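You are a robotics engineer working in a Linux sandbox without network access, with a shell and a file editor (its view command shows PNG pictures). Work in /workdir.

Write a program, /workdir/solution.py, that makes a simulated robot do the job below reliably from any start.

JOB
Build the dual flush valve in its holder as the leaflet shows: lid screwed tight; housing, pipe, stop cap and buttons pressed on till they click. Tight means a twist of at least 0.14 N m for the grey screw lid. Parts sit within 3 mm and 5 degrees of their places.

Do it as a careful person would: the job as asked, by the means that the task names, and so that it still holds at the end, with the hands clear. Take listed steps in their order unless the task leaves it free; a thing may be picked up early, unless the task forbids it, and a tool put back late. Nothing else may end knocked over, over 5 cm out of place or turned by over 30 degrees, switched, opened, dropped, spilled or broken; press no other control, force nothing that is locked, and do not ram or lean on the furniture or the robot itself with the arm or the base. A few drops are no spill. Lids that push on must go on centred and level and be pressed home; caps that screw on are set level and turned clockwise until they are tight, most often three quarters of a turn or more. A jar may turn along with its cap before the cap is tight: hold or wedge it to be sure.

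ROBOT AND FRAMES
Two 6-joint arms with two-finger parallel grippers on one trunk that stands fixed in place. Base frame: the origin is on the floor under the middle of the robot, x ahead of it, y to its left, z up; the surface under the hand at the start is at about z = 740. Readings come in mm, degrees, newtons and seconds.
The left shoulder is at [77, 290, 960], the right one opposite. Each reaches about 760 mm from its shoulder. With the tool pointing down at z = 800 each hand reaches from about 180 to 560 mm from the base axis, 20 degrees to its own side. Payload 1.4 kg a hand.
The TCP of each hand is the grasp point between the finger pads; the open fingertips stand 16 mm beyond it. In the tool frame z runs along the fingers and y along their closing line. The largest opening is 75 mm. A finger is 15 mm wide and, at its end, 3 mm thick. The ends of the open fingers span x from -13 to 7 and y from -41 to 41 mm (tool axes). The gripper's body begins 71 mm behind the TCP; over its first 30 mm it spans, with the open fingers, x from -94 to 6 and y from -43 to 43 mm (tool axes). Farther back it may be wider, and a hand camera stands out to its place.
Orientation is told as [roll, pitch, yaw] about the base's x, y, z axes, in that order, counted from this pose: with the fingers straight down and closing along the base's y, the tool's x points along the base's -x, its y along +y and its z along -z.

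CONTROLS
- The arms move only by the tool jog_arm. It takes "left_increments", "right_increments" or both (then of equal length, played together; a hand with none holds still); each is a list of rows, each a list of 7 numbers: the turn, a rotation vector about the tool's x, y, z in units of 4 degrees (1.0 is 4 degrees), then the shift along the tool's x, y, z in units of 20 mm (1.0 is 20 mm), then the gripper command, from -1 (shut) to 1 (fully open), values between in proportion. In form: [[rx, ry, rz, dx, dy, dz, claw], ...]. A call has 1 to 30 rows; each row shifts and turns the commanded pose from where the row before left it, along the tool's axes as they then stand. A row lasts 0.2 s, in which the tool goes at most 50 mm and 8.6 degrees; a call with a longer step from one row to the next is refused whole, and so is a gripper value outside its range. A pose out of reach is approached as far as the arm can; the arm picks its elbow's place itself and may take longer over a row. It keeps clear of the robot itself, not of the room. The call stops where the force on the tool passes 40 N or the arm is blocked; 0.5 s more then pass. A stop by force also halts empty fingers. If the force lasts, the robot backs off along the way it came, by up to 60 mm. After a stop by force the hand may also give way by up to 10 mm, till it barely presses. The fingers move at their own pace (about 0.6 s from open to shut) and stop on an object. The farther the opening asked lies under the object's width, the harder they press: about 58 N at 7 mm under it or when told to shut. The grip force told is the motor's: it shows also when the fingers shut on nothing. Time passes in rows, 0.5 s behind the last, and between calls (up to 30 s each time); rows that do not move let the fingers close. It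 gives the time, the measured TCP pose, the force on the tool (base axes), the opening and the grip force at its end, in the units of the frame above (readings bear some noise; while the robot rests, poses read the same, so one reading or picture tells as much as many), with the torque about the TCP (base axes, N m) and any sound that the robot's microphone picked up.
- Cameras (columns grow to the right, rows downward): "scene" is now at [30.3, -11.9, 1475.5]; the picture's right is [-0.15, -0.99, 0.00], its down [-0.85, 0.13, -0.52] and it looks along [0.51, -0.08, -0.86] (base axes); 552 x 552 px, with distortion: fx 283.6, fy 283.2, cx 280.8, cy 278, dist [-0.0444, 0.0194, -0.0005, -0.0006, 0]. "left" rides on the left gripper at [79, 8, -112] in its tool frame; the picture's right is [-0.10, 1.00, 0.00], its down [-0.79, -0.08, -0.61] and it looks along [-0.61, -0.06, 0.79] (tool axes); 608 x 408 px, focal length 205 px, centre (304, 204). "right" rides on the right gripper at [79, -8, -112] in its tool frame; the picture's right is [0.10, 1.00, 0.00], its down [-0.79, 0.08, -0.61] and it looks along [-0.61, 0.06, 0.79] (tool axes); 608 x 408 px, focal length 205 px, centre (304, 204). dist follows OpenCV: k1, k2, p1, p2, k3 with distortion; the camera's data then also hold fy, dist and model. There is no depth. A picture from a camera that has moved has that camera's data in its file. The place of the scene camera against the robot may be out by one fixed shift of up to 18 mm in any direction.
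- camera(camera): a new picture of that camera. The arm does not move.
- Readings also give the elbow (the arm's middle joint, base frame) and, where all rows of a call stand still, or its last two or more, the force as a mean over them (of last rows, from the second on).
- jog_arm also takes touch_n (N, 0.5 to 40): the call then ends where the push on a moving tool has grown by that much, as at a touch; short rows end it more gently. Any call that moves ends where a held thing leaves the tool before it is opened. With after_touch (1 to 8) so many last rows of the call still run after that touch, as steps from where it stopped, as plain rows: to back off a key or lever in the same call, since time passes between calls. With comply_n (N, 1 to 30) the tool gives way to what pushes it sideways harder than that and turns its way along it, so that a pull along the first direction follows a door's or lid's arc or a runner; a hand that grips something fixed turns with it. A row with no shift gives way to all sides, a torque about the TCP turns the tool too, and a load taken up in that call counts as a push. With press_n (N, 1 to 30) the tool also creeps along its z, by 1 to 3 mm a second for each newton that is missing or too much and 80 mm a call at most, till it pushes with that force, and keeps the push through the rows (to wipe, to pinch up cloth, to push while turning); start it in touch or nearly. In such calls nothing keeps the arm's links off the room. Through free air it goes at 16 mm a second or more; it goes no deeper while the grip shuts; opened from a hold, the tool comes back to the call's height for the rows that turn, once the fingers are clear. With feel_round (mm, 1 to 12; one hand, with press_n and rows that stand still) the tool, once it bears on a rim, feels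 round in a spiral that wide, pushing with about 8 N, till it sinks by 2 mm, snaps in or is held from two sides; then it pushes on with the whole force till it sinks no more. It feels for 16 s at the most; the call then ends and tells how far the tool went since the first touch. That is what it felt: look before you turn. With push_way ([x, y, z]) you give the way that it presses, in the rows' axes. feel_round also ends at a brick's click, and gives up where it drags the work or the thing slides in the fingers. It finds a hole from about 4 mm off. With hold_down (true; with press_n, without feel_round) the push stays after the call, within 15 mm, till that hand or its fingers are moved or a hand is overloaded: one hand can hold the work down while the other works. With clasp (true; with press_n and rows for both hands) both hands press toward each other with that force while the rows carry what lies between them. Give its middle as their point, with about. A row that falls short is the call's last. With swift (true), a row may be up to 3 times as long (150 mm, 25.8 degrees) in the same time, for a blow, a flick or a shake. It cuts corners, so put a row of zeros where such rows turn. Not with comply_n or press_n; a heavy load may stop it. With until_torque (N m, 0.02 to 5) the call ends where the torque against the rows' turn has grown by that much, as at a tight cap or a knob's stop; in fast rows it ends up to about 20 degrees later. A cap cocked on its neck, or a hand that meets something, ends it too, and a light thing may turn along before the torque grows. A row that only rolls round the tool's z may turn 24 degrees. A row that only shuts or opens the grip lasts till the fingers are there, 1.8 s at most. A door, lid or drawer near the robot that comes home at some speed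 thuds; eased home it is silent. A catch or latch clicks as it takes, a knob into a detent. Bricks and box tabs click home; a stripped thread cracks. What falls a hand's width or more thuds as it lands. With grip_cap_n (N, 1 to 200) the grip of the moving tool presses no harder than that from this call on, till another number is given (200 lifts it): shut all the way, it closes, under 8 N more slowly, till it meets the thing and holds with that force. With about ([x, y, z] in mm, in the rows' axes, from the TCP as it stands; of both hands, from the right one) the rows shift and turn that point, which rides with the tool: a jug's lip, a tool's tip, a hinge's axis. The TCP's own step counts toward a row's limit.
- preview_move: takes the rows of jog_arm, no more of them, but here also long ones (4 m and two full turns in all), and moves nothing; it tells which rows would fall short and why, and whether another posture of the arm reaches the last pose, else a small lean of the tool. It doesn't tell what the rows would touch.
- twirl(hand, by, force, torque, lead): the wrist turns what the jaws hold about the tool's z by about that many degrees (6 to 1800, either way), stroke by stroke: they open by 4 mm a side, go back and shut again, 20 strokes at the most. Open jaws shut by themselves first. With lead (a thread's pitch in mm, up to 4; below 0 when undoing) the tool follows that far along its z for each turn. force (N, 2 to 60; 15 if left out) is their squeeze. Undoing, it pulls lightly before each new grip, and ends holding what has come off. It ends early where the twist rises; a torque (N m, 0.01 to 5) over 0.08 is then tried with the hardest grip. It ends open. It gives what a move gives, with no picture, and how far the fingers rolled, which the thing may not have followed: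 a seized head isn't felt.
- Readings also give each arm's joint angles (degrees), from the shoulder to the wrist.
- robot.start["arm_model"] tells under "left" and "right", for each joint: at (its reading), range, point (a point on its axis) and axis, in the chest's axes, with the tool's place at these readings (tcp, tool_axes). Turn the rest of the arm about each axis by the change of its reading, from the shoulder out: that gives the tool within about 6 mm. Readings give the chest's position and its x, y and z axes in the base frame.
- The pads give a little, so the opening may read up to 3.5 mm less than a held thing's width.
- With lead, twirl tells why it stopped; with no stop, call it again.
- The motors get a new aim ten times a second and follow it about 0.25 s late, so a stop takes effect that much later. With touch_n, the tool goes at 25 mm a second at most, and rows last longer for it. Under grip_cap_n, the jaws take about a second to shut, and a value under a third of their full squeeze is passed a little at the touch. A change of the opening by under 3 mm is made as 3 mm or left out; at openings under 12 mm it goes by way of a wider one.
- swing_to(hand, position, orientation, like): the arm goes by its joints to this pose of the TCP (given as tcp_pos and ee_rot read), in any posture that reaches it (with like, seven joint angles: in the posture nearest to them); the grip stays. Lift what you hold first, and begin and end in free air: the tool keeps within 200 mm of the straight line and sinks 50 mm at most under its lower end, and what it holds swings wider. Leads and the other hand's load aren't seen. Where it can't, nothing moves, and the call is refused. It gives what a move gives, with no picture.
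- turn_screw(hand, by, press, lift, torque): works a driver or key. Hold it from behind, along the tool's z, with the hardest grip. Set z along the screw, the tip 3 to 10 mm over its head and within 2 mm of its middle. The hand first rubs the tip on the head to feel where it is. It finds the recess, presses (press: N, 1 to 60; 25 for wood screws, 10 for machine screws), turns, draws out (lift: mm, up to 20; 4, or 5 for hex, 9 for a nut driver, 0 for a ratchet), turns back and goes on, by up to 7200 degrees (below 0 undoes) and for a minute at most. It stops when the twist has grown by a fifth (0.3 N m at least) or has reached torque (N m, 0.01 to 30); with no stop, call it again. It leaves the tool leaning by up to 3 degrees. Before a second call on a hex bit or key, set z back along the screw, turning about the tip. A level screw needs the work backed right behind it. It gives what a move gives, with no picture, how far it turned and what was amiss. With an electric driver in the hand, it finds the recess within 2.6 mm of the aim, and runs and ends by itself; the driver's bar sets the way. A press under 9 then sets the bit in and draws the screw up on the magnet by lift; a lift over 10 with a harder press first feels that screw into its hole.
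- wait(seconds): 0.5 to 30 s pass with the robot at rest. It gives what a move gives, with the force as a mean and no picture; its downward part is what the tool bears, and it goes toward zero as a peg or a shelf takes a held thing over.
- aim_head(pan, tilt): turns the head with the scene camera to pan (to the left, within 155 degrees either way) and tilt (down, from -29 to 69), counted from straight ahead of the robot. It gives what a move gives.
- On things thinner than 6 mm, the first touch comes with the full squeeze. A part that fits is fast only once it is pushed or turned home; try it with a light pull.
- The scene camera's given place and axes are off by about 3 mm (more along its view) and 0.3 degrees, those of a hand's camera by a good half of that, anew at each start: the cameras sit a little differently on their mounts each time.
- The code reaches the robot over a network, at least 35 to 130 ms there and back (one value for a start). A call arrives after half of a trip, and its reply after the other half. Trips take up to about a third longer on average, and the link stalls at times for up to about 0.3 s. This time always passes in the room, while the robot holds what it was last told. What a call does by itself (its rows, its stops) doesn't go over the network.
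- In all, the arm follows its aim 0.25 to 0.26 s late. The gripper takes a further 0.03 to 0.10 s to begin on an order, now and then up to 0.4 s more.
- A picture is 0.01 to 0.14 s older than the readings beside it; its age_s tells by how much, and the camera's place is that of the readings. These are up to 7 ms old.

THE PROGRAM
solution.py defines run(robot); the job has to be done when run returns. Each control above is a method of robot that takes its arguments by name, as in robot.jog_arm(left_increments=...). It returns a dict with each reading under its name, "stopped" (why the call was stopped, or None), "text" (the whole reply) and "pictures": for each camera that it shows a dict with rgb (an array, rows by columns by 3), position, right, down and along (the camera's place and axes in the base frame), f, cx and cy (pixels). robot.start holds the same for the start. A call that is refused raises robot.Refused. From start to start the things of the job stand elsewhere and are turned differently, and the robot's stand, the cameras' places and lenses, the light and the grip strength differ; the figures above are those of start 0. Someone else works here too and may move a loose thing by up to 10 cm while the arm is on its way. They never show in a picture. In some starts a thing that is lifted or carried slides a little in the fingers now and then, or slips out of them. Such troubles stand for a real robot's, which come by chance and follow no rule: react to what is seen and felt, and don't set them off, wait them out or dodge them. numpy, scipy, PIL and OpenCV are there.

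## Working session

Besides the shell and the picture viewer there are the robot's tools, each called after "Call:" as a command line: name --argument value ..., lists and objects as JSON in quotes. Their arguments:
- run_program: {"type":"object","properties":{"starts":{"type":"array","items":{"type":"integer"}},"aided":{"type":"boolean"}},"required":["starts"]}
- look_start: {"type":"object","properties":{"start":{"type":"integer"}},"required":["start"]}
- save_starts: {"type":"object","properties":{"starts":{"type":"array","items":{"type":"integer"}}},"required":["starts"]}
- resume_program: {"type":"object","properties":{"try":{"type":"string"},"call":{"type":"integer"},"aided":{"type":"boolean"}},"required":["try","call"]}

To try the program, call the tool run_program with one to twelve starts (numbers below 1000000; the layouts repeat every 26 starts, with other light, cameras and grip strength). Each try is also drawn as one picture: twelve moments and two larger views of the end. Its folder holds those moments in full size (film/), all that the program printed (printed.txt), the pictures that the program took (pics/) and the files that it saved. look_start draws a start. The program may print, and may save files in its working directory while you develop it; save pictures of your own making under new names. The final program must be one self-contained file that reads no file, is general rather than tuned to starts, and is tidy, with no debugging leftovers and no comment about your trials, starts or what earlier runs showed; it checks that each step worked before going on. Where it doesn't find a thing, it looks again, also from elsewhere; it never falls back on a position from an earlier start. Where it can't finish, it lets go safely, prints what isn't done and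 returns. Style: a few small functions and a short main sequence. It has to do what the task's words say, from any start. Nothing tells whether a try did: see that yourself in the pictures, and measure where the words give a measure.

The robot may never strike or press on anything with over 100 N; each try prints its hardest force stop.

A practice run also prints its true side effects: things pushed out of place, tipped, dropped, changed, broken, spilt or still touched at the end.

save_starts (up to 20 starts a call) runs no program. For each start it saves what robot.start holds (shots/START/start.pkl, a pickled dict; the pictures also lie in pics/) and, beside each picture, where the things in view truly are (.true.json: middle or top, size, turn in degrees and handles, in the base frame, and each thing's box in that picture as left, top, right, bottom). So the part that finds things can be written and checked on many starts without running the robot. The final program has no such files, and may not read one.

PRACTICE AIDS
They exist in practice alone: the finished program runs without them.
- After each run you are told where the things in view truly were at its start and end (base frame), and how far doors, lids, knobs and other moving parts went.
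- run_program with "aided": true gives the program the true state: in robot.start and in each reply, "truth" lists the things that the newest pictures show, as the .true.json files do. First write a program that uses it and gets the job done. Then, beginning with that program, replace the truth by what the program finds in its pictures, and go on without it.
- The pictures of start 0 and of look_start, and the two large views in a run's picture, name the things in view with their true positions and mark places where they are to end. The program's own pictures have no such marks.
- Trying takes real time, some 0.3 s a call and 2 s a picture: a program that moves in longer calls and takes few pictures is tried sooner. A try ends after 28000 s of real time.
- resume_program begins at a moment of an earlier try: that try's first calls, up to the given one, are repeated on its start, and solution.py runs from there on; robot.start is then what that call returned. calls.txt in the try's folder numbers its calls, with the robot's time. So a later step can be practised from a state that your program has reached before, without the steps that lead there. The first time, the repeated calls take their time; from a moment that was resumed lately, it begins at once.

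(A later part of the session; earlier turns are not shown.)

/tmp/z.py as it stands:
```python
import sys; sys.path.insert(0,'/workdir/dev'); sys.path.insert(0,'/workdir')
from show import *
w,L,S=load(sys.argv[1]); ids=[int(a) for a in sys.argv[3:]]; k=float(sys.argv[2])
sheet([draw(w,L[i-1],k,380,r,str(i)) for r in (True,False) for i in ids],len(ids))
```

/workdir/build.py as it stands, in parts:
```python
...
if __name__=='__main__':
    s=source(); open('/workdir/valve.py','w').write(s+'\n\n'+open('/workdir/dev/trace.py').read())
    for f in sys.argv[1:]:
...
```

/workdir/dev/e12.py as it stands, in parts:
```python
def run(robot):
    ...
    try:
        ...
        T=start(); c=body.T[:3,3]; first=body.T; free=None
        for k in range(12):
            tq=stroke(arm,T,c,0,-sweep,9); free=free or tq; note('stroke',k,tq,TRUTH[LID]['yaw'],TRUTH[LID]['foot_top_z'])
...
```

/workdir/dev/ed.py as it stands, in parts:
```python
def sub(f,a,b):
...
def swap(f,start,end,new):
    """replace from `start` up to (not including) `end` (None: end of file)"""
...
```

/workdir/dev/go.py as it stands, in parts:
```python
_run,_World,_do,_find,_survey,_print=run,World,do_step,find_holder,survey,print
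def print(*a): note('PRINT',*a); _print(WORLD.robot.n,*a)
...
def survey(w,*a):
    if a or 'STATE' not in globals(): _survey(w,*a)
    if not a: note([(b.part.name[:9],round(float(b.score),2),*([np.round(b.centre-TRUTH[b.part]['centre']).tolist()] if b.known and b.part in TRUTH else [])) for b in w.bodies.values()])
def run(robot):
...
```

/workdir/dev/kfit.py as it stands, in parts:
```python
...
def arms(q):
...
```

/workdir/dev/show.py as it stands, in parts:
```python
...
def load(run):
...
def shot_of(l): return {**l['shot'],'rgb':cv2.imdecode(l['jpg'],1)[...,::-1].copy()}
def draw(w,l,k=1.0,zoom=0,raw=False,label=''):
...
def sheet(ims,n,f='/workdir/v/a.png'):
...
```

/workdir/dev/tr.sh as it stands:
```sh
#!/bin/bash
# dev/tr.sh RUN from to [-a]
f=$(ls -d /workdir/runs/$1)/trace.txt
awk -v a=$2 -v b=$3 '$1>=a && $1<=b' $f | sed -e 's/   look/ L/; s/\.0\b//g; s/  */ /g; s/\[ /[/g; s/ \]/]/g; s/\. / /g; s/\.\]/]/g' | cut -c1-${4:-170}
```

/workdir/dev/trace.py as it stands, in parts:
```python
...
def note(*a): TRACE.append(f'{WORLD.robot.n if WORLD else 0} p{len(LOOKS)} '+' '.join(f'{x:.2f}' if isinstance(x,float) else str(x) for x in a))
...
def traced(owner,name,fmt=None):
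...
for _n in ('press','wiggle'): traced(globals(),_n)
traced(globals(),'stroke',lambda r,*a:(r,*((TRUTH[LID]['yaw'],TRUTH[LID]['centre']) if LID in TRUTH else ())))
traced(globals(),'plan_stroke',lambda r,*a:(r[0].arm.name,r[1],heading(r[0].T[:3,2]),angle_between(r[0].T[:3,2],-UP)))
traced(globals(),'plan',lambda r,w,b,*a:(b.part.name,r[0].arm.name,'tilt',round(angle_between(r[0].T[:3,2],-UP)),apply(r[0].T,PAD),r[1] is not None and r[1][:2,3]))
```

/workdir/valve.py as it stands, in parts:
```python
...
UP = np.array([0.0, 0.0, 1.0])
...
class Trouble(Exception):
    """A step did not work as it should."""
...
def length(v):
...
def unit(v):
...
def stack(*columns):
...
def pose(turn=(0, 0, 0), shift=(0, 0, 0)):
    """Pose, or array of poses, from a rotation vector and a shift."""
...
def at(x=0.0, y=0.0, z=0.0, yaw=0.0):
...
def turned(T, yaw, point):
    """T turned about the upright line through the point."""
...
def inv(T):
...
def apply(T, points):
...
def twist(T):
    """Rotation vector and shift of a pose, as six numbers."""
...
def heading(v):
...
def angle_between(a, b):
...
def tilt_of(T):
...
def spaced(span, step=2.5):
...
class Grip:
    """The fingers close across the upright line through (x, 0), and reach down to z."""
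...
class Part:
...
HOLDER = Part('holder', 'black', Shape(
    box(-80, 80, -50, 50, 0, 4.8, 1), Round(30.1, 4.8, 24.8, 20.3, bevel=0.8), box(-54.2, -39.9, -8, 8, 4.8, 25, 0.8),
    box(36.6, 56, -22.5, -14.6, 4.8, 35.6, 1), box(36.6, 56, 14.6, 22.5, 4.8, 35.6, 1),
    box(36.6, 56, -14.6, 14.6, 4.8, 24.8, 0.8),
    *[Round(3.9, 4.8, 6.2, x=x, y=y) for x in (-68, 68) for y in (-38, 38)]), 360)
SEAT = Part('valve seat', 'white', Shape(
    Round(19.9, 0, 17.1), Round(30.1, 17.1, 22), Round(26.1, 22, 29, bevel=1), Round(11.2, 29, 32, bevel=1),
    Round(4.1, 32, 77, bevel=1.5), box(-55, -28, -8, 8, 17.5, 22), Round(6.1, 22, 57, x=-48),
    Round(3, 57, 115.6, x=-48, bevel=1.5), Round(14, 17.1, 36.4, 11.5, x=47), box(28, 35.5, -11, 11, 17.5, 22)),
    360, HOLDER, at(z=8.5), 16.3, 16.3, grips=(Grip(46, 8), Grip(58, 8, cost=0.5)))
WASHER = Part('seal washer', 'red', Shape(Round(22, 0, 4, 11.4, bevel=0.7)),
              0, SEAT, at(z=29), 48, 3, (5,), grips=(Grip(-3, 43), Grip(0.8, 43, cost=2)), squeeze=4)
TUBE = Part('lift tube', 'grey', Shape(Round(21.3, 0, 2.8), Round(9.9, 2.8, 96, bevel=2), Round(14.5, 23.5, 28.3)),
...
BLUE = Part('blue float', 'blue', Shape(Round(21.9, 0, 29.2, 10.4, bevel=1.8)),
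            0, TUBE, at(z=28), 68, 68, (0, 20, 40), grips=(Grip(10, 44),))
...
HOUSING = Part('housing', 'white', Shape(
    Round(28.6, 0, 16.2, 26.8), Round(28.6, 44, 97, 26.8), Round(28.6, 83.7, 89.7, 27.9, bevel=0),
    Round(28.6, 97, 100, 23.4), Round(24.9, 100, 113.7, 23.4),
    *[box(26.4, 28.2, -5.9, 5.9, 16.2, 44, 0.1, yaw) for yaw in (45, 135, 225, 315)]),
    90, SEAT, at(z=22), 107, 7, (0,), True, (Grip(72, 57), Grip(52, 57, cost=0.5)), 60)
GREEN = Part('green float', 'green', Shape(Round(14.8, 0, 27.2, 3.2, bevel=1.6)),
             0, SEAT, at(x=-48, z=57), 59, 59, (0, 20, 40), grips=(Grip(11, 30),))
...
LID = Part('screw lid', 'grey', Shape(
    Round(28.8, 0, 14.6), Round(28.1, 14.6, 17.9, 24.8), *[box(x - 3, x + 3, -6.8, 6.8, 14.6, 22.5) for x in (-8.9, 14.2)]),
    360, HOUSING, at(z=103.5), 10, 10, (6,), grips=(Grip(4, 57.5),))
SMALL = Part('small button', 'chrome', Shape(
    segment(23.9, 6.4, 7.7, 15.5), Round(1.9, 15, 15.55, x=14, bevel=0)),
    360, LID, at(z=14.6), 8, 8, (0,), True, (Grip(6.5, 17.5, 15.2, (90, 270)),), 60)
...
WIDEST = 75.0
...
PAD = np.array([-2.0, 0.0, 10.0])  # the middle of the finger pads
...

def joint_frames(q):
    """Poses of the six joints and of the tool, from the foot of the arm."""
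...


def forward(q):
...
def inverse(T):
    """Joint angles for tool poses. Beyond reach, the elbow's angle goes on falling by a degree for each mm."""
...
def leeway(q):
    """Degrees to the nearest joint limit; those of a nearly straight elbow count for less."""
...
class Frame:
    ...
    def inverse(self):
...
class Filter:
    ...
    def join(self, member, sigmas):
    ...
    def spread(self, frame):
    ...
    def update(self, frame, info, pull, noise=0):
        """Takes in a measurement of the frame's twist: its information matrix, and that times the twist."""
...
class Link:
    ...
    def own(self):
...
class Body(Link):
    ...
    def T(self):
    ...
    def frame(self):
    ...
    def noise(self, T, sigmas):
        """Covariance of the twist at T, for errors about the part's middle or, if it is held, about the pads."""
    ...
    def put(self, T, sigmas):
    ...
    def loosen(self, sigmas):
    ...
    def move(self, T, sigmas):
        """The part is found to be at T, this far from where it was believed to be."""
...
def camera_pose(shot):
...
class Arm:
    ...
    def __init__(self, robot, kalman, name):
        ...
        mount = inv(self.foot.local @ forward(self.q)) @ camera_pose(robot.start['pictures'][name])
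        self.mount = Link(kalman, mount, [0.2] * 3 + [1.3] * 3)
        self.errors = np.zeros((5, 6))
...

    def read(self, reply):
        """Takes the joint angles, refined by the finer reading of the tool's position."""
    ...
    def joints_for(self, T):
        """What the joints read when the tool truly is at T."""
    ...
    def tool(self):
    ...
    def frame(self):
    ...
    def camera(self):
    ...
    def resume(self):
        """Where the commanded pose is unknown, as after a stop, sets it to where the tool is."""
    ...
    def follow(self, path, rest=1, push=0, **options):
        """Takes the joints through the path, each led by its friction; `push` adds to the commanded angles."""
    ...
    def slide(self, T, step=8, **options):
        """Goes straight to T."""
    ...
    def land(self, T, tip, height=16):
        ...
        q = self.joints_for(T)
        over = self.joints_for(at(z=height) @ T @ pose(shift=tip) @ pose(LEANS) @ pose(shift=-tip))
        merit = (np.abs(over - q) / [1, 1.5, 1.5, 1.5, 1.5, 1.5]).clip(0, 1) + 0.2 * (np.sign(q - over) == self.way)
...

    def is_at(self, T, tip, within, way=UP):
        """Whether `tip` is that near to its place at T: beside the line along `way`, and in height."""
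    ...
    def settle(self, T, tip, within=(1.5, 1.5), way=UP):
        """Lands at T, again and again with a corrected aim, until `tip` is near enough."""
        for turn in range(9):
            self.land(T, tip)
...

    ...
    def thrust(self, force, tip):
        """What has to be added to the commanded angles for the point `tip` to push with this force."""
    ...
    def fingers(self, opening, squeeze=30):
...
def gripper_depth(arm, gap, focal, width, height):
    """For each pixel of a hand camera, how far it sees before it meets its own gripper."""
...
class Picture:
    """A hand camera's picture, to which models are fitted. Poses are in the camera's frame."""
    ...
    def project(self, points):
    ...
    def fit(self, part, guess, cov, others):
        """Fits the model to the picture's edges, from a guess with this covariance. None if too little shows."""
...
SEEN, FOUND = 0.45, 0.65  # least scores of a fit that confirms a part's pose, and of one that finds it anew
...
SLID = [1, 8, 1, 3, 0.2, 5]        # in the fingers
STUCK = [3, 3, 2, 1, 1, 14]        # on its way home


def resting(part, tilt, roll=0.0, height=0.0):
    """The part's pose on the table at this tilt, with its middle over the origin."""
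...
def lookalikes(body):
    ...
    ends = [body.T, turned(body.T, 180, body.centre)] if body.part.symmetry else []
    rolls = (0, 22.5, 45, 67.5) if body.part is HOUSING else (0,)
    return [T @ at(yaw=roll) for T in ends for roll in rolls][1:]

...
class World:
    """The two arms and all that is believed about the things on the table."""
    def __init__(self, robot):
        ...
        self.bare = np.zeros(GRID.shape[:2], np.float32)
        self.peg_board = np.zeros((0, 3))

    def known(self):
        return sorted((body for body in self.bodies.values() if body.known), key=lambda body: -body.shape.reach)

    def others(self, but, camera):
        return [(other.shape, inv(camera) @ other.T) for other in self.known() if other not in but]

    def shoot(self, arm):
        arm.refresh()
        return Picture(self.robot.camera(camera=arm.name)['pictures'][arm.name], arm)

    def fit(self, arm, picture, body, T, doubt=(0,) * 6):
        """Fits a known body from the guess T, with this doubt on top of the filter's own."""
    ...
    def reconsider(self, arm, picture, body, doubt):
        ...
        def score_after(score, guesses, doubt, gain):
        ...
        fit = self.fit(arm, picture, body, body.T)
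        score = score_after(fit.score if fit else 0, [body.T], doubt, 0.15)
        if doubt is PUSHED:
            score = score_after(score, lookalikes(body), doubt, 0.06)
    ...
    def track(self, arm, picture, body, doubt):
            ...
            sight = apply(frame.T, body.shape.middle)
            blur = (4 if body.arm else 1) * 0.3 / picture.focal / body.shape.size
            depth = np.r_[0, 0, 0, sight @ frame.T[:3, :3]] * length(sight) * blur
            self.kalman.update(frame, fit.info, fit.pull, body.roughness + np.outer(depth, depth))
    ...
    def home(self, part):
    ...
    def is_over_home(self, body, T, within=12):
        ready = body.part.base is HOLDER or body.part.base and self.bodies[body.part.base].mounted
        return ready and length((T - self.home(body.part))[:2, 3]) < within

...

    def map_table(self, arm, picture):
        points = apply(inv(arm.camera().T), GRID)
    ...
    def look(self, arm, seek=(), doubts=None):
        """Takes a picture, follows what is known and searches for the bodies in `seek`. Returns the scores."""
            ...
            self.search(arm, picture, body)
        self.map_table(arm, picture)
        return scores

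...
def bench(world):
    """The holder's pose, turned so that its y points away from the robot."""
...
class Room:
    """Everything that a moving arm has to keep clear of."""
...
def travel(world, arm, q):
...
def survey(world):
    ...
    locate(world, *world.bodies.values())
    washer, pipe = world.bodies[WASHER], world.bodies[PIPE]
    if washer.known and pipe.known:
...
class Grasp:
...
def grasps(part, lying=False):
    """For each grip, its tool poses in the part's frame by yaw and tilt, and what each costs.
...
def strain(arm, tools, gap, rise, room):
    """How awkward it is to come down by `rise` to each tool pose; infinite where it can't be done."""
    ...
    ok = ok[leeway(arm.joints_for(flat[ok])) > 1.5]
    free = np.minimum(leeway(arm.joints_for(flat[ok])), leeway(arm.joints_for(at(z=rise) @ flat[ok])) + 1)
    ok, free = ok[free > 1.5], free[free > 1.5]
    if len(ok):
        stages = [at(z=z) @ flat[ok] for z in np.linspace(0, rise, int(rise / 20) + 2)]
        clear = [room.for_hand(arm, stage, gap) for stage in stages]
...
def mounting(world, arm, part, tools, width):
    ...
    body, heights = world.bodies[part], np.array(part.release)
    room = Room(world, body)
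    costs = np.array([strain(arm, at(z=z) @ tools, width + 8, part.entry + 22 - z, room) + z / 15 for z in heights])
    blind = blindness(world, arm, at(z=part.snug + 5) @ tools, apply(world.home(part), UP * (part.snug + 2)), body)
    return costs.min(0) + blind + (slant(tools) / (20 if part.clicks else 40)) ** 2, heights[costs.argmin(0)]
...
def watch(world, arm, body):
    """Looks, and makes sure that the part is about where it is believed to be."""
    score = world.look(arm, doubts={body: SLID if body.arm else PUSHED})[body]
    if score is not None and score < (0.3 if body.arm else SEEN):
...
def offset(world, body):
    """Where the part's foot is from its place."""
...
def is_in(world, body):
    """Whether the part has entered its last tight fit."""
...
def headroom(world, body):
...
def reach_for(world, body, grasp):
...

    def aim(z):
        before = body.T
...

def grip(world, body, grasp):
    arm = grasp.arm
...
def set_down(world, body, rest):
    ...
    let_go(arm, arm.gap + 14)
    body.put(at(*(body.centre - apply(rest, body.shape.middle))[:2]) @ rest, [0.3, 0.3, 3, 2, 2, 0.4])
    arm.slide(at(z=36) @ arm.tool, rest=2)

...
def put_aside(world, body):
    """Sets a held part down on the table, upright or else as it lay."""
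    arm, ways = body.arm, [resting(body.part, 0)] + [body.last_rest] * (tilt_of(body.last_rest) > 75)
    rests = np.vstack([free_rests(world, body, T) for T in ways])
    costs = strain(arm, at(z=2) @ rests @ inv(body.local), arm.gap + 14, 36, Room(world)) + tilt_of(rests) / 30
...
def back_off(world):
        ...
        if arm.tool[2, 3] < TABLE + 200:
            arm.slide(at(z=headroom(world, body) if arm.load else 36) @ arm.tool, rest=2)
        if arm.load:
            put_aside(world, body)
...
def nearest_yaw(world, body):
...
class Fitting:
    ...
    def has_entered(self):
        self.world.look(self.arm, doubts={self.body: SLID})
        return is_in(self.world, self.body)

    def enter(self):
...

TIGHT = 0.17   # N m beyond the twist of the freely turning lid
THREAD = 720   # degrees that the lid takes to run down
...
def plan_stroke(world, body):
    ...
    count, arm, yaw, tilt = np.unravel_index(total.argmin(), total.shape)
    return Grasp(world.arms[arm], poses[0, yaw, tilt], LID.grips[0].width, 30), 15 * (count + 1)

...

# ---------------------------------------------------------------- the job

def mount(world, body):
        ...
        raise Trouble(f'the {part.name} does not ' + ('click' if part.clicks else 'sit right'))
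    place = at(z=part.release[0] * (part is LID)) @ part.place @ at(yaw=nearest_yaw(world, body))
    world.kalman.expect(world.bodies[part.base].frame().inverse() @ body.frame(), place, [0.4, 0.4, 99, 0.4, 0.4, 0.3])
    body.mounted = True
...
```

View /workdir/runs/026_start5/film.png

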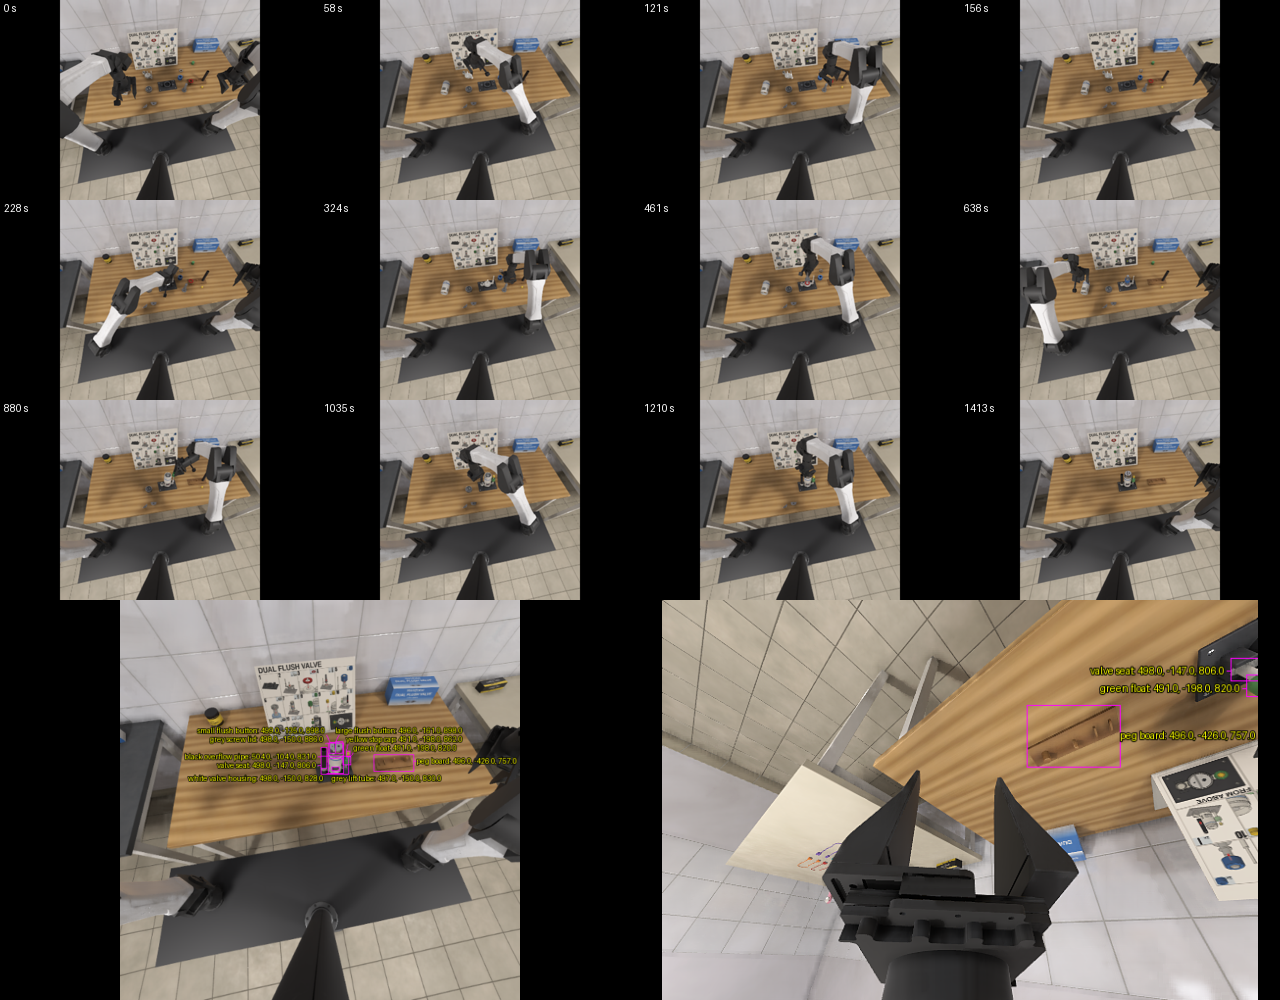

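```bash
cd /workdir && python - <<'E'
import sys; sys.path.insert(0,'dev'); sys.path.insert(0,'.')
from show import *
w,L,S=load('026_start5'); ims=[]
for raw in (True,False):
  for i in (32,33,126,128):
    l=L[i-1]; k=3.5; im=draw(w,l,k,0,raw,'')
    a=w.arms[l['arm']=='right']; pic=Picture(shot_of(l),a); c=pic.project(apply(inv(a.tool@a.mount.local)@w.bodies[HOLDER].T,np.array([25.,0,25])))
    im=cv2.getRectSubPix(im,(440,440),tuple(float(x) for x in c*k)); cv2.putText(im,str(i),(3,14),0,.5,(0,255,255),1); ims.append(np.uint8(255*(im/255)**.7))
sheet(ims,4)
E
```

```text
(no output)
```

View /workdir/v/a.png

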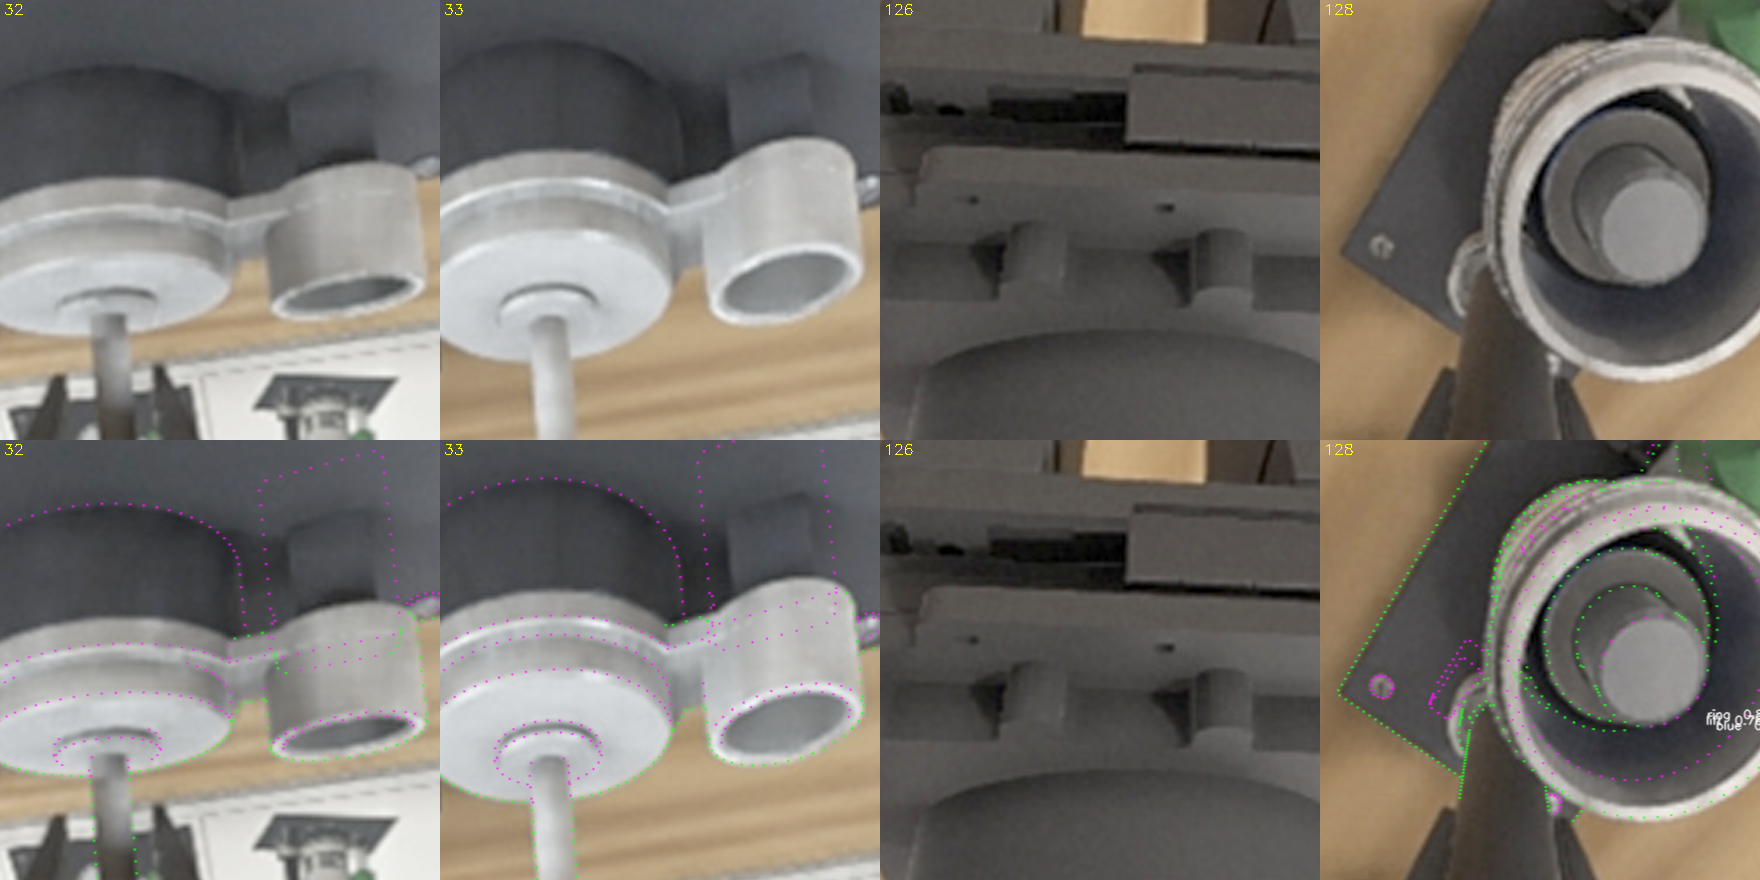

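```bash
cd /workdir && cat > /tmp/h.py <<'E'
import sys; sys.path.insert(0,'/workdir/dev'); sys.path.insert(0,'/workdir')
from show import *
for r in sorted(glob.glob('/workdir/runs/02[46]_start*')):
    w,L,S=load(r.split('/')[-1]); out=[]
    for i,l in enumerate(L[:30]):
        restore(w,l['state']); h=w.bodies[HOLDER]; a=w.arms[l['arm']=='right']
        if not h.known: continue
        if a.load or w.bodies[SEAT].mounted: break
        cam=a.tool@a.mount.local; pic=Picture(shot_of(l),a); T=bench(w); cov=np.diag([.3,.3,.5,1,1,1])**2
        f=[pic.fit(HOLDER,inv(cam)@G,cov,w.others([h],cam)) for G in (T,T@at(yaw=180))]
        if all(f): out.append(f'{length(h.centre-cam[:3,3])/10:.0f}:{100*(f[0].score-f[1].score):.0f}')
    print(r[14:],round(heading(h.T[:3,0])),' '.join(out))
E
python /tmp/h.py; python - <<'E'
import json,glob
out=[]
for s in range(26):
    d=json.load(open(glob.glob(f'/workdir/shots/{s}/pics/*scene.true.json')[0])); 
    if s==0: print([t['name'] for t in (d['things'] if isinstance(d,dict) and 'things' in d else d)] if not isinstance(d,dict) or 'things' in d else d.keys())
E
```

```text
024_start1 -89 59:13 39:14 35:15 33:8 28:8 35:9 30:8 38:12
024_start13 -90 47:3 61:10 29:9 35:13 40:15 35:14 33:8 27:8 34:4 28:12 41:1 37:12 31:12 30:10 29:10
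['valve seat', 'red seal washer', 'grey lift tube', 'blue float', 'steel ring weight', 'green float', 'white valve housing', 'black overflow pipe', 'yellow stop cap', 'grey screw lid', 'large flush button', 'small flush button', 'peg board']Traceback (most recent call last):
  File "/tmp/h.py", line 12, in <module>
    print(r[14:],round(heading(h.T[:3,0])),' '.join(out))
                               ~~~^^^^^^
TypeError: 'NoneType' object is not subscriptable
```

```bash
cd /workdir && sed -i 's/round(heading(h.T\[:3,0\]))/h.known and round(heading(h.T[:3,0]))/' /tmp/h.py && python /tmp/h.py
```

```text
024_start1 -89 59:13 39:14 35:15 33:8 28:8 35:9 30:8 38:12
024_start13 -90 47:3 61:10 29:9 35:13 40:15 35:14 33:8 27:8 34:4 28:12 41:1 37:12 31:12 30:10 29:10
024_start15 False 
024_start17 -134 40:12 28:8 34:9 38:12 46:16 35:8 39:13 32:11 30:5 33:12 24:13 38:16 28:17 28:12 26:7 25:12
024_start23 -90 64:15 28:3 46:16 29:7 40:14 28:10 53:7 32:7 40:-1 39:12 32:7 24:6 32:9 27:6 40:9 36:11 44:6 32:3 28:10 32:4 26:12 38:7
024_start4 -91 44:7 57:14 39:13 37:12 32:8 29:6 32:4 29:6 41:8 37:11 32:13 30:18 29:23
024_start5 -90 51:8 57:20 30:14 31:8 48:10 30:9 42:13 34:10 53:4 39:13 33:9 32:3 27:11 32:8 24:14 41:11 39:10 27:14 25:12 25:9
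024_start8 -90 53:10 54:9 32:14 30:10 51:10 31:9 46:10 31:4 60:12 39:14 32:6 32:-2 27:10 32:11 25:13 43:18 40:11 24:9 22:14 20:16
026_start1 -89 44:5 59:12 42:13 37:9 32:7 28:11 33:6 29:8 43:6 39:14
026_start15 -135 38:5 37:13 40:10 32:2 30:8 35:12 24:17 42:21 31:15 34:5 29:5 28:6
026_start2 -90 38:4 42:13 37:3 32:-1 28:11 31:10 24:17 41:15
026_start3 -90 43:11 41:6 42:13 39:8 32:9 29:12 32:10 29:9 43:14 39:14 32:4 26:10 37:8 37:9 51:22 51:16 36:12 34:13 29:7 29:3
026_start5 90 51:7 57:19 42:11 32:-2 27:12 32:9 23:19 41:11 30:9 26:10 37:6 37:15 51:13 51:20 37:12 31:15 33:12 30:12 30:13
026_start6 -90 45:12 58:10 41:12 38:6 32:6 28:10 35:11 28:13 43:14 39:16 30:8 27:9 37:3 35:3 51:15 51:13 36:12 27:14
026_start7 -90 42:6 63:13 42:19 39:14 34:11 29:11 32:12 29:10 42:14 38:21 30:8 25:14 37:0 39:2 51:15 36:13 28:22 22:24 21:21
026_start8 -90 53:10 55:15 32:16 30:11 42:6 34:-3 32:4 26:13 32:8 24:14 42:11 27:12 22:15 20:15
```

```bash
cd /workdir && cat > /tmp/j.py <<'E'
import sys; sys.path.insert(0,'/workdir/dev'); sys.path.insert(0,'/workdir')
from show import *
np.set_printoptions(precision=2)
for run,i,part in (('026_start15',152,SMALL),('026_start5',102,GREEN),('026_start6',84,HOUSING),('026_start15',57,BLUE)):
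    w,L,S=load(run); restore(w,L[i-2]['state']); a=w.arms[L[i-1]['arm']=='right']; b=w.bodies[part]
    loc=inv(a.tool)@b.T
    restore(w,L[i-1]['state']); after=b.local; b.local=loc; pic=Picture(shot_of(L[i-1]),a); cam=a.tool@a.mount.local
    print(run,i,part.name,'jump',twist(after@inv(loc))[:3],apply(after,b.shape.middle)-apply(loc,b.shape.middle))
    for name,d in (('tight',[.7,1.5,1,.4,.5,.8]),('y',[.7,1.5,3,.4,3,.8]),('SLID',SLID),('SLIDx1',[1,8,1,1,.2,5]),('pitch3',[1,3,1,3,.2,5])):
        f=pic.fit(part,inv(cam)@b.T,b.noise(b.T,d)+b.roughness,w.others([b],cam)); T=a.mount.local@f.T
        print('  ',name,round(f.score,2),twist(T@inv(loc))[:3],apply(T,b.shape.middle)-apply(loc,b.shape.middle))
E
python /tmp/j.py; dev/tr.sh 026_start5 335 352 150
```

```text
026_start15 152 small button jump [-0.12 -0.12 -0.78] [ 0.54 -0.91 -0.28]
   tight 0.65 [-0.13  0.67 -0.53] [ 0.03 -0.47  0.24]
   y 0.74 [-0.36  0.48 -1.31] [ 0.   -0.7   0.16]
   SLID 0.6 [ 0.1   2.74 -0.05] [ 0.51 -0.17 -0.4 ]
   SLIDx1 0.6 [ 0.11  2.49 -0.06] [ 0.18 -0.17  0.09]
   pitch3 0.6 [ 0.1   1.65 -0.05] [ 0.04 -0.13  0.3 ]
026_start5 102 green float jump [0.75 9.22 1.27] [ 1.01 -0.11  2.47]
   tight 0.73 [-0.01 -0.01  0.01] [-0.07 -0.   -0.13]
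   y 0.75 [-0.03 -0.03  0.03] [-0.05  0.03 -0.13]
   SLID 0.76 [-0.13 -4.18  0.11] [ 0.16 -0.02  0.57]
   SLIDx1 0.78 [-0.03 -0.05  0.03] [ 0.01  0.01 -0.29]
   pitch3 0.84 [-0.17  4.81  0.18] [-0.21  0.02  4.57]
026_start6 84 housing jump [ 0.32  2.   -0.29] [1.79 0.13 0.99]
   tight 0.46 [ 0.13  3.52 -0.02] [ 1.17 -0.04  2.02]
   y 0.46 [ 0.16  3.54 -0.07] [ 1.19 -0.07  2.04]
   SLID 0.62 [0.03 3.15 0.46] [ 0.31 -0.39  4.72]
   SLIDx1 0.6 [0.   3.14 0.47] [ 0.44 -0.36  4.23]
   pitch3 0.63 [0.04 3.09 0.46] [ 0.28 -0.38  4.72]
026_start15 57 blue float jump [-0.82  0.04 -0.64] [ 0.46 -0.15 12.04]
   tight 0.21 [-0.01  0.89 -0.01] [ 0.02 -0.2  -0.07]
   y 0.2 [-0.06  0.76 -0.04] [ 0.1  -0.36 -0.02]
   SLID 0.85 [-0.4   0.07 -0.03] [ 0.61 -0.13 11.77]
   SLIDx1 0.85 [-0.47  0.06 -0.04] [ 0.37 -0.11 12.14]
   pitch3 0.85 [-0.4   0.07 -0.03] [ 0.61 -0.13 11.77]
337 p99 L green float 0.78 base None gap 29 err [-2.7 -3.5 -0.1] true [713, -457, 789] 1 -180.00
339 p100 L green float 0.86 base 0.81 gap 29 off [3.8 -1.2 83.2] err [-3 -2.5 0.2] true [500, -200, 902] 3 -75.00
340 p100 settle [0.4 1.2 66.7] x1
341 p101 L green float 0.90 base 0.80 gap 29 off [0.2 1.8 66.9] err [-3.4 -3.7 -0.2] true [497, -196, 886] 2 -74.00
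350 p101 settle [0.5 0.2 61.2] x9
351 p102 L green float 0.92 base 0.84 gap 29 JUMP 4.55 off [0.3 -0.7 58.6] err [-3 -2.3 -2.6] true [497, -198, 880] 1 -75.00
```

```bash
cd /workdir && python /tmp/z.py 026_start5 5 100 101 102 104
```

```text
(no output)
```

View /workdir/v/a.png

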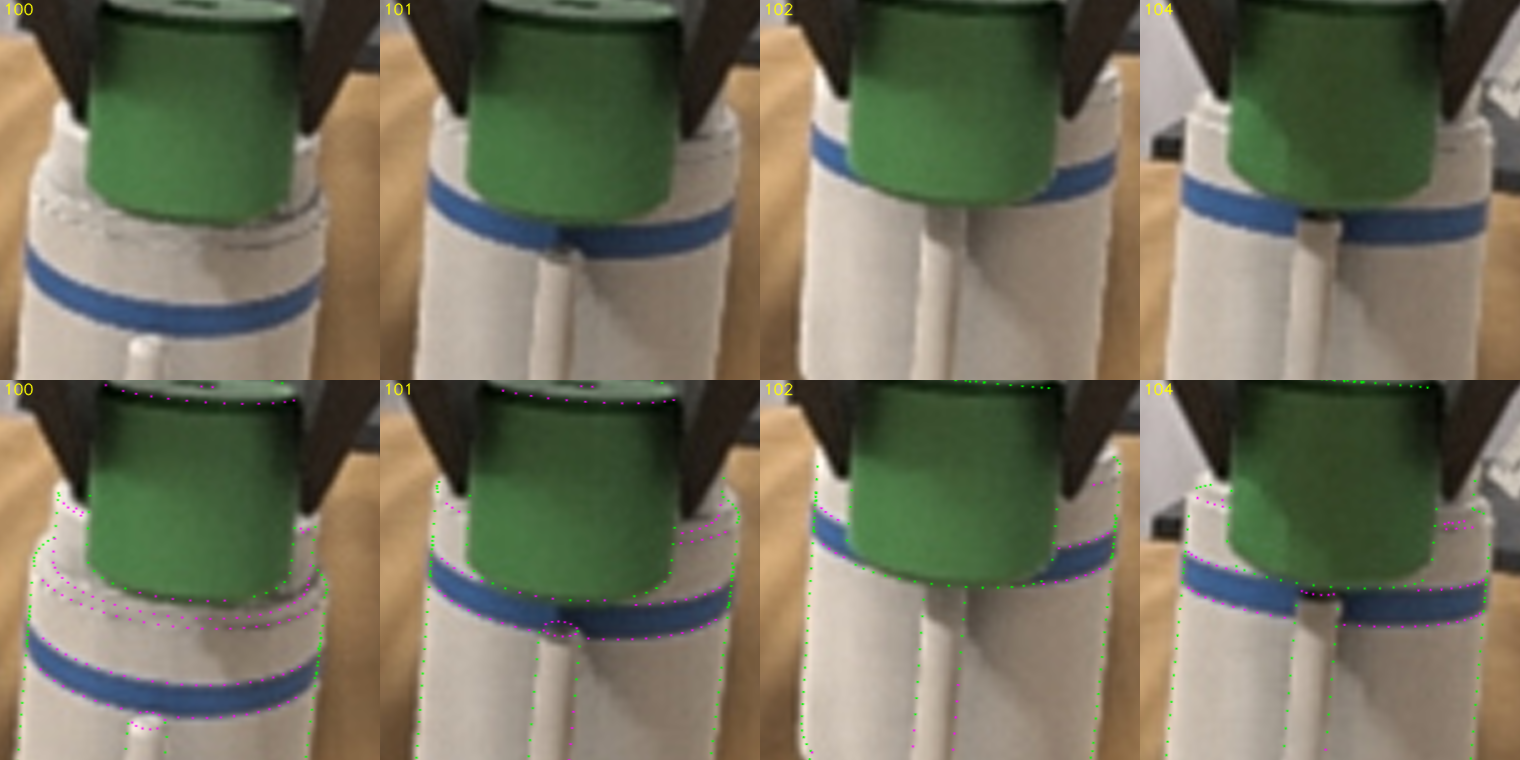

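```bash
cd /workdir && cp -r src /tmp/src_026 && cat dev/ed.py && PYTHONPATH=dev python - <<'E'
from ed import *
# finger calibration
sub('c','''def joint_frames(q):''','''class FingerOutline:
    """The outline of the two fingers as their camera sees it: up the pad's far edge and down the finger's back."""

    CORNERS = np.array([(-44.3, 2.2, -28.2), (-19.3, 0.1, -3.2), (-5.3, -0.1, 12.8), (10.1, -0.6, 12.8),
                        (6.7, 5.4, -3.2), (7.2, 6.7, -13.2), (7.7, 14.4, -33.2), (7.7, 21.2, -49.2)])
    cloud = np.zeros((0, 3))

    def __init__(self, gap):
        finger = self.CORNERS + [0, gap / 2, 0]
        sides = [*zip(finger, finger[1:]), *zip(finger[1:] * [1, -1, 1], finger * [1, -1, 1])]
        self.rows = np.vstack([stack(*(a + (b - a) * spaced(length(b - a))).T, *(b - a)) for a, b in sides])

    def outline(self, eye):
        points, along = self.rows[:, :3], self.rows[:, 3:]
        return points, unit(np.cross(along, eye - points)), np.ones(len(points), bool)


def lifted(T, height):
    """A tool's pose drawn back upwards, but square to the fingers' closing line."""
    closing = T[..., :3, 1]
    return pose(shift=np.asarray(height)[..., None] * unit(UP - closing * closing[..., 2:])) @ T


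def joint_frames(q):''')
sub('e','[0.2] * 3 + [1.3] * 3','[0.2, 0.2, 0.2, 1, 1, 2]')
sub('e','self.joints_for(at(z=height) @ T @ pose(shift=tip)','self.joints_for(lifted(T, height) @ pose(shift=tip)')
sub('g','''        self.peg_board = np.zeros((0, 3))
''','''        self.peg_board = np.zeros((0, 3))
        self.holder_way = np.zeros(3)
        for arm in self.arms:
            self.align_camera(arm, Picture(robot.start['pictures'][arm.name], arm))
        gripper_depth.cache_clear()

    def align_camera(self, arm, picture):
        """Finds from the fingers' outline how the camera sits on its mount."""
        picture.depth[:], frame = 1e4, arm.mount.own().inverse()
        fit = picture.fit(Part('fingers', 'black', FingerOutline(arm.gap), 360), frame.T, self.kalman.spread(frame), ())
        if fit and fit.score > SEEN:
            self.kalman.update(frame, fit.info, fit.pull)
''')
sub('g','''    rolls = (0, 22.5, 45, 67.5) if body.part is HOUSING else (0,)
''','''    rolls = {HOUSING: np.arange(0, 90, 22.5), LID: range(0, 180, 30)}.get(body.part, (0,))
''')
sub('g','''        score = score_after(fit.score if fit else 0, [body.T], doubt, 0.15)
''','''        score = fit.score if fit else 0
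        if score < FOUND or doubt is not SLID:
            score = score_after(score, [body.T], doubt, 0.15)
''')
sub('g','''            blur = (4 if body.arm else 1) * 0.3 / picture.focal / body.shape.size
''','''            blur = (1.2 if body.arm or body.part.colour == 'chrome' else 0.3) / picture.focal / body.shape.size
''')
sub('g','''        ready = body.part.base is HOLDER or body.part.base and self.bodies[body.part.base].mounted
''','''        ready = body.part.base and self.bodies[body.part.base].mounted
''')
sub('g','''    def map_table(self''','''    def orient_holder(self, arm, picture, holder):
        """The holder looks much the same end for end, so the evidence of all pictures is summed."""
        fits = [self.fit(arm, picture, holder, holder.T @ at(yaw=yaw)) for yaw in (0, 180)]
        if all(fits):
            self.holder_way += (fits[0].score - fits[1].score) * holder.T[:3, 0]
        if self.holder_way @ holder.T[:3, 0] < 0:
            holder.move(holder.T @ at(yaw=180), np.zeros(6))

    def map_table(self''')
sub('g','''        self.map_table(arm, picture)
        return''','''        if self.bodies[HOLDER].known and not self.bodies[HOLDER].mounted:
            self.orient_holder(arm, picture, self.bodies[HOLDER])
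        self.map_table(arm, picture)
        return''')
sub('h','''    washer, pipe = world''','''    world.bodies[HOLDER].mounted = True
    washer, pipe = world''')
sub('b','Grip(0.8, 43, cost=2)','Grip(0.8, 43, cost=9)')
sub('i','leeway(arm.joints_for(at(z=rise) @ flat[ok]))','leeway(arm.joints_for(lifted(flat[ok], rise)))')
sub('i','[at(z=z) @ flat[ok] for z in','[lifted(flat[ok], z) for z in')
sub('j','''    score = world.look(arm, doubts''','''    if body.arm and abs(arm.gap - arm.load_gap) > 4:
        raise Trouble(f'the {body.part.name} has slipped from the fingers')
    score = world.look(arm, doubts''')
swap('j','    def aim(z):','def grip(world','''    def aim():
        before = body.T
        watch(world, arm, body)
        moved = twist(inv(before @ grasp.T) @ body.T @ grasp.T)
        if length(moved[:3]) > 15 or length(moved[3:]) > 25:
            raise Trouble(f'the {body.part.name} lies differently')
        return body.T @ grasp.T

    arm.opening = min(grasp.width + 16, WIDEST)
    travel(world, arm, arm.joints_for(lifted(body.T @ grasp.T, grasp.rise)))
    body.loosen([0.1, 0.1, 2, 1.5, 1.5, 0.1])
    T = aim()
    arm.follow(arm.joints_for(lifted(T, np.linspace(grasp.rise, 34, int(grasp.rise / 12)))), rest=0)
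    arm.settle(lifted(T, 18), PAD, (2.5, 3))
    arm.settle(aim(), PAD, (1.5, 1))
    T = aim()
    if not arm.is_at(T, PAD, (3, 2)):
        arm.settle(T, PAD, (1.5, 1))


''')
sub('j','''[0.3, 0.3, 3, 2, 2, 0.4])
    arm.slide(at(z=36) @ arm.tool, rest=2)''','''[0.3, 0.3, 3, 2, 2, 0.4])
    arm.slide(lifted(arm.tool, 36), rest=2)''')
sub('j','''    arm, ways = body.arm, [resting(body.part, 0)] + [body.last_rest] * (tilt_of(body.last_rest) > 75)
''','''    arm, ways = body.arm, [resting(body.part, 0)] + ([body.last_rest] if tilt_of(body.last_rest) > 75 else [])
''')
sub('j','''            arm.slide(at(z=headroom(world, body) if arm.load else 36) @ arm.tool, rest=2)
''','''            arm.slide(at(z=headroom(world, body)) @ arm.tool if arm.load else lifted(arm.tool, 36), rest=2)
''')
sub('j','''        self.world.look(self.arm, doubts={self.body: SLID})
        return is_in(self.world, self.body)
''','''        """A part that seems to have stopped well over the rim rests on it, and is farther from the camera."""
        world, body = self.world, self.body
        world.look(self.arm, doubts={body: SLID})
        high, sight = offset(world, body)[2] - self.part.snug, unit(body.centre - self.arm.camera().T[:3, 3])
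        if 2 < high < 7 and sight[2] < -0.5 and not body.clicked:
            body.move(at(*sight * (high - 0.5) / -sight[2]) @ body.T, [0, 0, 0, 0.3, 0, 0.3])
        return is_in(world, body)
''')
swap('k','TIGHT = 0.17','# ---------------------------------------------------------------- the job','''TIGHT = 0.17   # N m beyond what the arm's own friction reads
THREAD = 720   # degrees that the lid takes to run down
STROKE_GAP = 70


def plan_stroke(world, body):
    """The arm, the tool's pose at which a long clockwise stroke about the lid begins, and the stroke's angle."""
    poses, costs = grasps(LID)
    room, tools = Room(world, body), world.home(LID) @ poses[0]
    costs = np.array([strain(arm, tools, STROKE_GAP, 36, room) for arm in world.arms]) + costs
    worst = np.maximum.accumulate([np.roll(costs, count, axis=1) for count in range(8)])
    total = worst[1:] + (20 / np.arange(1, 8)).reshape(-1, 1, 1, 1)
    if np.isinf(total.min()):
        raise Trouble('no arm can turn the lid')
    count, arm, yaw, tilt = np.unravel_index(total.argmin(), total.shape)
    return world.arms[arm], inv(world.home(LID)) @ tools[yaw, tilt], 15 * (count + 1)


def turn(arm, path, limit, push=0):
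    """Goes along the path, 15 degrees at a time, until the twist passes the limit. Returns the twists read."""
    twists = []
    for piece in np.reshape(path[1:], (-1, 2, 6)):
        arm.follow(piece, push=push)
        twists.append(arm.torque)
        if arm.torque > limit:
            break
    return twists


def stroke(arm, path, limit, squeeze):
    """Grips the lid, turns it, lets go and comes back. Returns the twists read."""
    arm.fingers(0, squeeze)
    if abs(arm.gap - LID.grips[0].width) > 3:
        raise Trouble('the fingers missed the lid')
    twists = turn(arm, path, limit, arm.thrust(-2 * UP, PAD))
    arm.fingers(STROKE_GAP)
    arm.resume()
    arm.follow(path[2 * len(twists) - 1::-1])
    return twists


def tighten(world, body):
    """Screws the lid on until it resists three times running. The grip is light: the pads slide, no thread strips."""
    arm, grasp, sweep = plan_stroke(world, body)
    arm.opening = STROKE_GAP
    travel(world, arm, arm.joints_for(at(z=36) @ world.home(LID) @ grasp))
    world.look(arm, doubts={body: SCREWED})
    start = world.home(LID) @ grasp
    arm.settle(start, PAD)
    path = arm.joints_for(turned(start, np.arange(0, -sweep - 1, -7.5), world.home(LID)[:3, 3]))
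    limit, twists = np.median(turn(arm, path, np.inf)) + TIGHT, []
    arm.follow(path[-2::-1])
    while min(twists[-3:] + [np.inf * (len(twists) >= 3)]) <= limit:
        if 15 * len(twists) > 1.5 * THREAD:
            raise Trouble('the lid does not get tight')
        twists += stroke(arm, path, limit, 16 + max(0, 15 * len(twists) - THREAD - 45) / 15)
    arm.slide(at(z=36) @ arm.tool, rest=2)
    body.put(world.home(LID), [0.5, 0.5, 4, 0.5, 0.5, 2])
    world.look(arm, doubts={body: SCREWED})
    if length(offset(world, body)) > 2.7:
        raise Trouble('the lid does not sit right')


''')
sub('k',"    while min(twists[-3:] + [np.inf * (len(twists) >= 3)]) <= limit:","    while sum(twist > limit for twist in twists[-3:]) < 3:")
sub('k',"sum(twist > limit for twist in twists[-3:]) < 3","np.count_nonzero(np.greater(twists[-3:], limit)) < 3")
sub('g','''STUCK = [3, 3, 2, 1, 1, 14]        # on its way home
''','''STUCK = [3, 3, 2, 1, 1, 14]        # on its way home
SCREWED = [1, 1, 60, 1, 1, 4]      # on its thread
''')
sub('k','''    place = at(z=part.release[0] * (part is LID)) @ part.place @ at(yaw=nearest_yaw(world, body))
''','''    body.move(body.T @ at(yaw=-nearest_yaw(world, body)), np.zeros(6))
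    place = at(z=part.release[0] * (part is LID)) @ part.place
''')
sub('k','range(9)','range(12)')
E
python build.py; python - <<'E'
import sys; sys.path.insert(0,'dev'); sys.path.insert(0,'.')
from show import *
np.set_printoptions(precision=2)
out={'left':[],'right':[]}
for s in range(26):
    st=pickle.load(open(f'shots/{s}/start.pkl','rb'))
    class R: start=st
    w=World(R)
    for a in w.arms:
        m=inv(a.foot.local@forward(a.q))@camera_pose(st['pictures'][a.name]); out[a.name].append(apply(m@inv(a.mount.local),PAD)-PAD)
for h in out: print(np.array(out[h])[:,2], np.mean(out[h],0))
print(np.sqrt(np.diag(w.kalman.cov[a.mount.slots,a.mount.slots])))
E
```

```text
def sub(f,a,b):
    f='/workdir/src/'+[x for x in __import__('os').listdir('/workdir/src') if x.startswith(f)][0]
    s=open(f).read(); assert s.count(a)==1,(f,a,s.count(a)); open(f,'w').write(s.replace(a,b))
def swap(f,start,end,new):
    """replace from `start` up to (not including) `end` (None: end of file)"""
    f='/workdir/src/'+[x for x in __import__('os').listdir('/workdir/src') if x.startswith(f)][0]
    s=open(f).read(); assert s.count(start)==1,(f,start,s.count(start)); i=s.index(start); j=len(s) if end is None else s.index(end,i+1)
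    open(f,'w').write(s[:i]+new+s[j:])
[ 1.21 -0.55 -1.13 -2.09  1.22 -0.53 -0.75 -2.59  0.9   0.05 -1.42 -4.2   1.16  1.9   0.84  1.15  1.03  2.49  2.14 -1.92 -0.32 -1.01  1.99 -1.94 -0.38  0.89] [-0.09  0.02 -0.07]
[ 1.92 -0.06 -0.78 -1.53 -0.64  0.78 -0.96  1.4   0.21 -0.09  0.5   1.16 -0.58  2.01  0.18  0.48 -1.21 -0.75 -0.7  -3.48  0.07  0.63 -1.28 -0.14  1.01  2.78] [ 0.09 -0.13  0.04]
[0.18 0.17 0.14 0.46 0.44 0.68]
```

```bash
cd /workdir && PYTHONPATH=dev python - <<'E'
from ed import *
sub('k','''    room, tools = Room(world, body), world.home(LID) @ poses[0]
    costs = np.array([strain(arm, tools, STROKE_GAP, 36, room) for arm in world.arms]) + costs
''','''    room = Room(world, body)
    costs = np.array([strain(arm, world.home(LID) @ poses[0], STROKE_GAP, 36, room) for arm in world.arms]) + costs
''')
sub('k','inv(world.home(LID)) @ tools[yaw, tilt]','poses[0, yaw, tilt]')
sub('k',"The arm, the tool's pose at which a long clockwise stroke about the lid begins, and the stroke's angle.","The arm, its pose on the lid at which a long clockwise stroke begins, and the stroke's angle.")
s=open('dev/trace.py').read()
s=s.replace("lambda r,*a:(r,*((TRUTH[LID]['yaw'],TRUTH[LID]['centre']) if LID in TRUTH else ()))","lambda r,arm,path,limit,*a:(' '.join(f'{100*x:.0f}' for x in r),f'/{100*limit:.0f}',*((TRUTH[LID]['yaw'],TRUTH[LID]['centre']) if LID in TRUTH else ()))")
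s=s.replace("lambda r,*a:(r[0].arm.name,r[1],heading(r[0].T[:3,2]),angle_between(r[0].T[:3,2],-UP))","lambda r,*a:(r[0].name,r[2],angle_between(r[1][:3,2],-UP))")
s=s.replace("_run,_World","traced(Arm,'fingers',lambda r,a,o,*k:(round(o),a.gap))\n_run,_World")
s=s.replace("if not a: note([","if not a: note('holder',heading(w.bodies[HOLDER].T[:3,0]),length(w.holder_way),[")
open('dev/trace.py','w').write(s)
E
sed -i 's/s\/stroke \\(\[-0-9.\]\*\\).\*\/\\1\//s\/stroke \\([-0-9 ]*\/[0-9]*\\).*\/(\\1)\//' dev/st.sh; cat > dev/st.sh <<'E'
#!/bin/bash
# dev/st.sh RUN : dips and wiggles per part
for d in /workdir/runs/$1_start*; do echo -n "-- ${d##*start}:"; grep -E " (dip|wiggle|press) |== state" $d/trace.txt | sed -e 's/^[0-9]* p[0-9]* *//; s/  */ /g; s/\[ /[/; s/ \]/]/; s/== state \(valve \|seal \|lift \|stop \|overflow \|screw \)\?\([a-z]*\).*/| \2/; s/dip \[[^ ]* [^ ]* /d[/; s/wiggle \[[^ ]* [^ ]* /w[/; s/press .* True/P/; s/press .* False/p/; s/\. / /g; s/\.\]/]/; s/\[//; s/\]//' | tr '\n' ' ' | cut -c1-${2:-600}; echo; done
E
cat > dev/lid.sh <<'E'
#!/bin/bash
for d in /workdir/runs/$1_start*; do echo -n "-- ${d##*start}: "; grep -E "stroke " $d/trace.txt | sed -e 's/^[0-9]* p[0-9]* *//; s/\.0\+\b//g; s/^stroke //; s/\[[^,]*,[^,]*, /z/; s/\]//' | tr '\n' '|'; echo; done
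E
chmod +x dev/*.sh; python build.py dev/trace.py dev/go.py; python -c "import solution"
```

```text
(no output)
```

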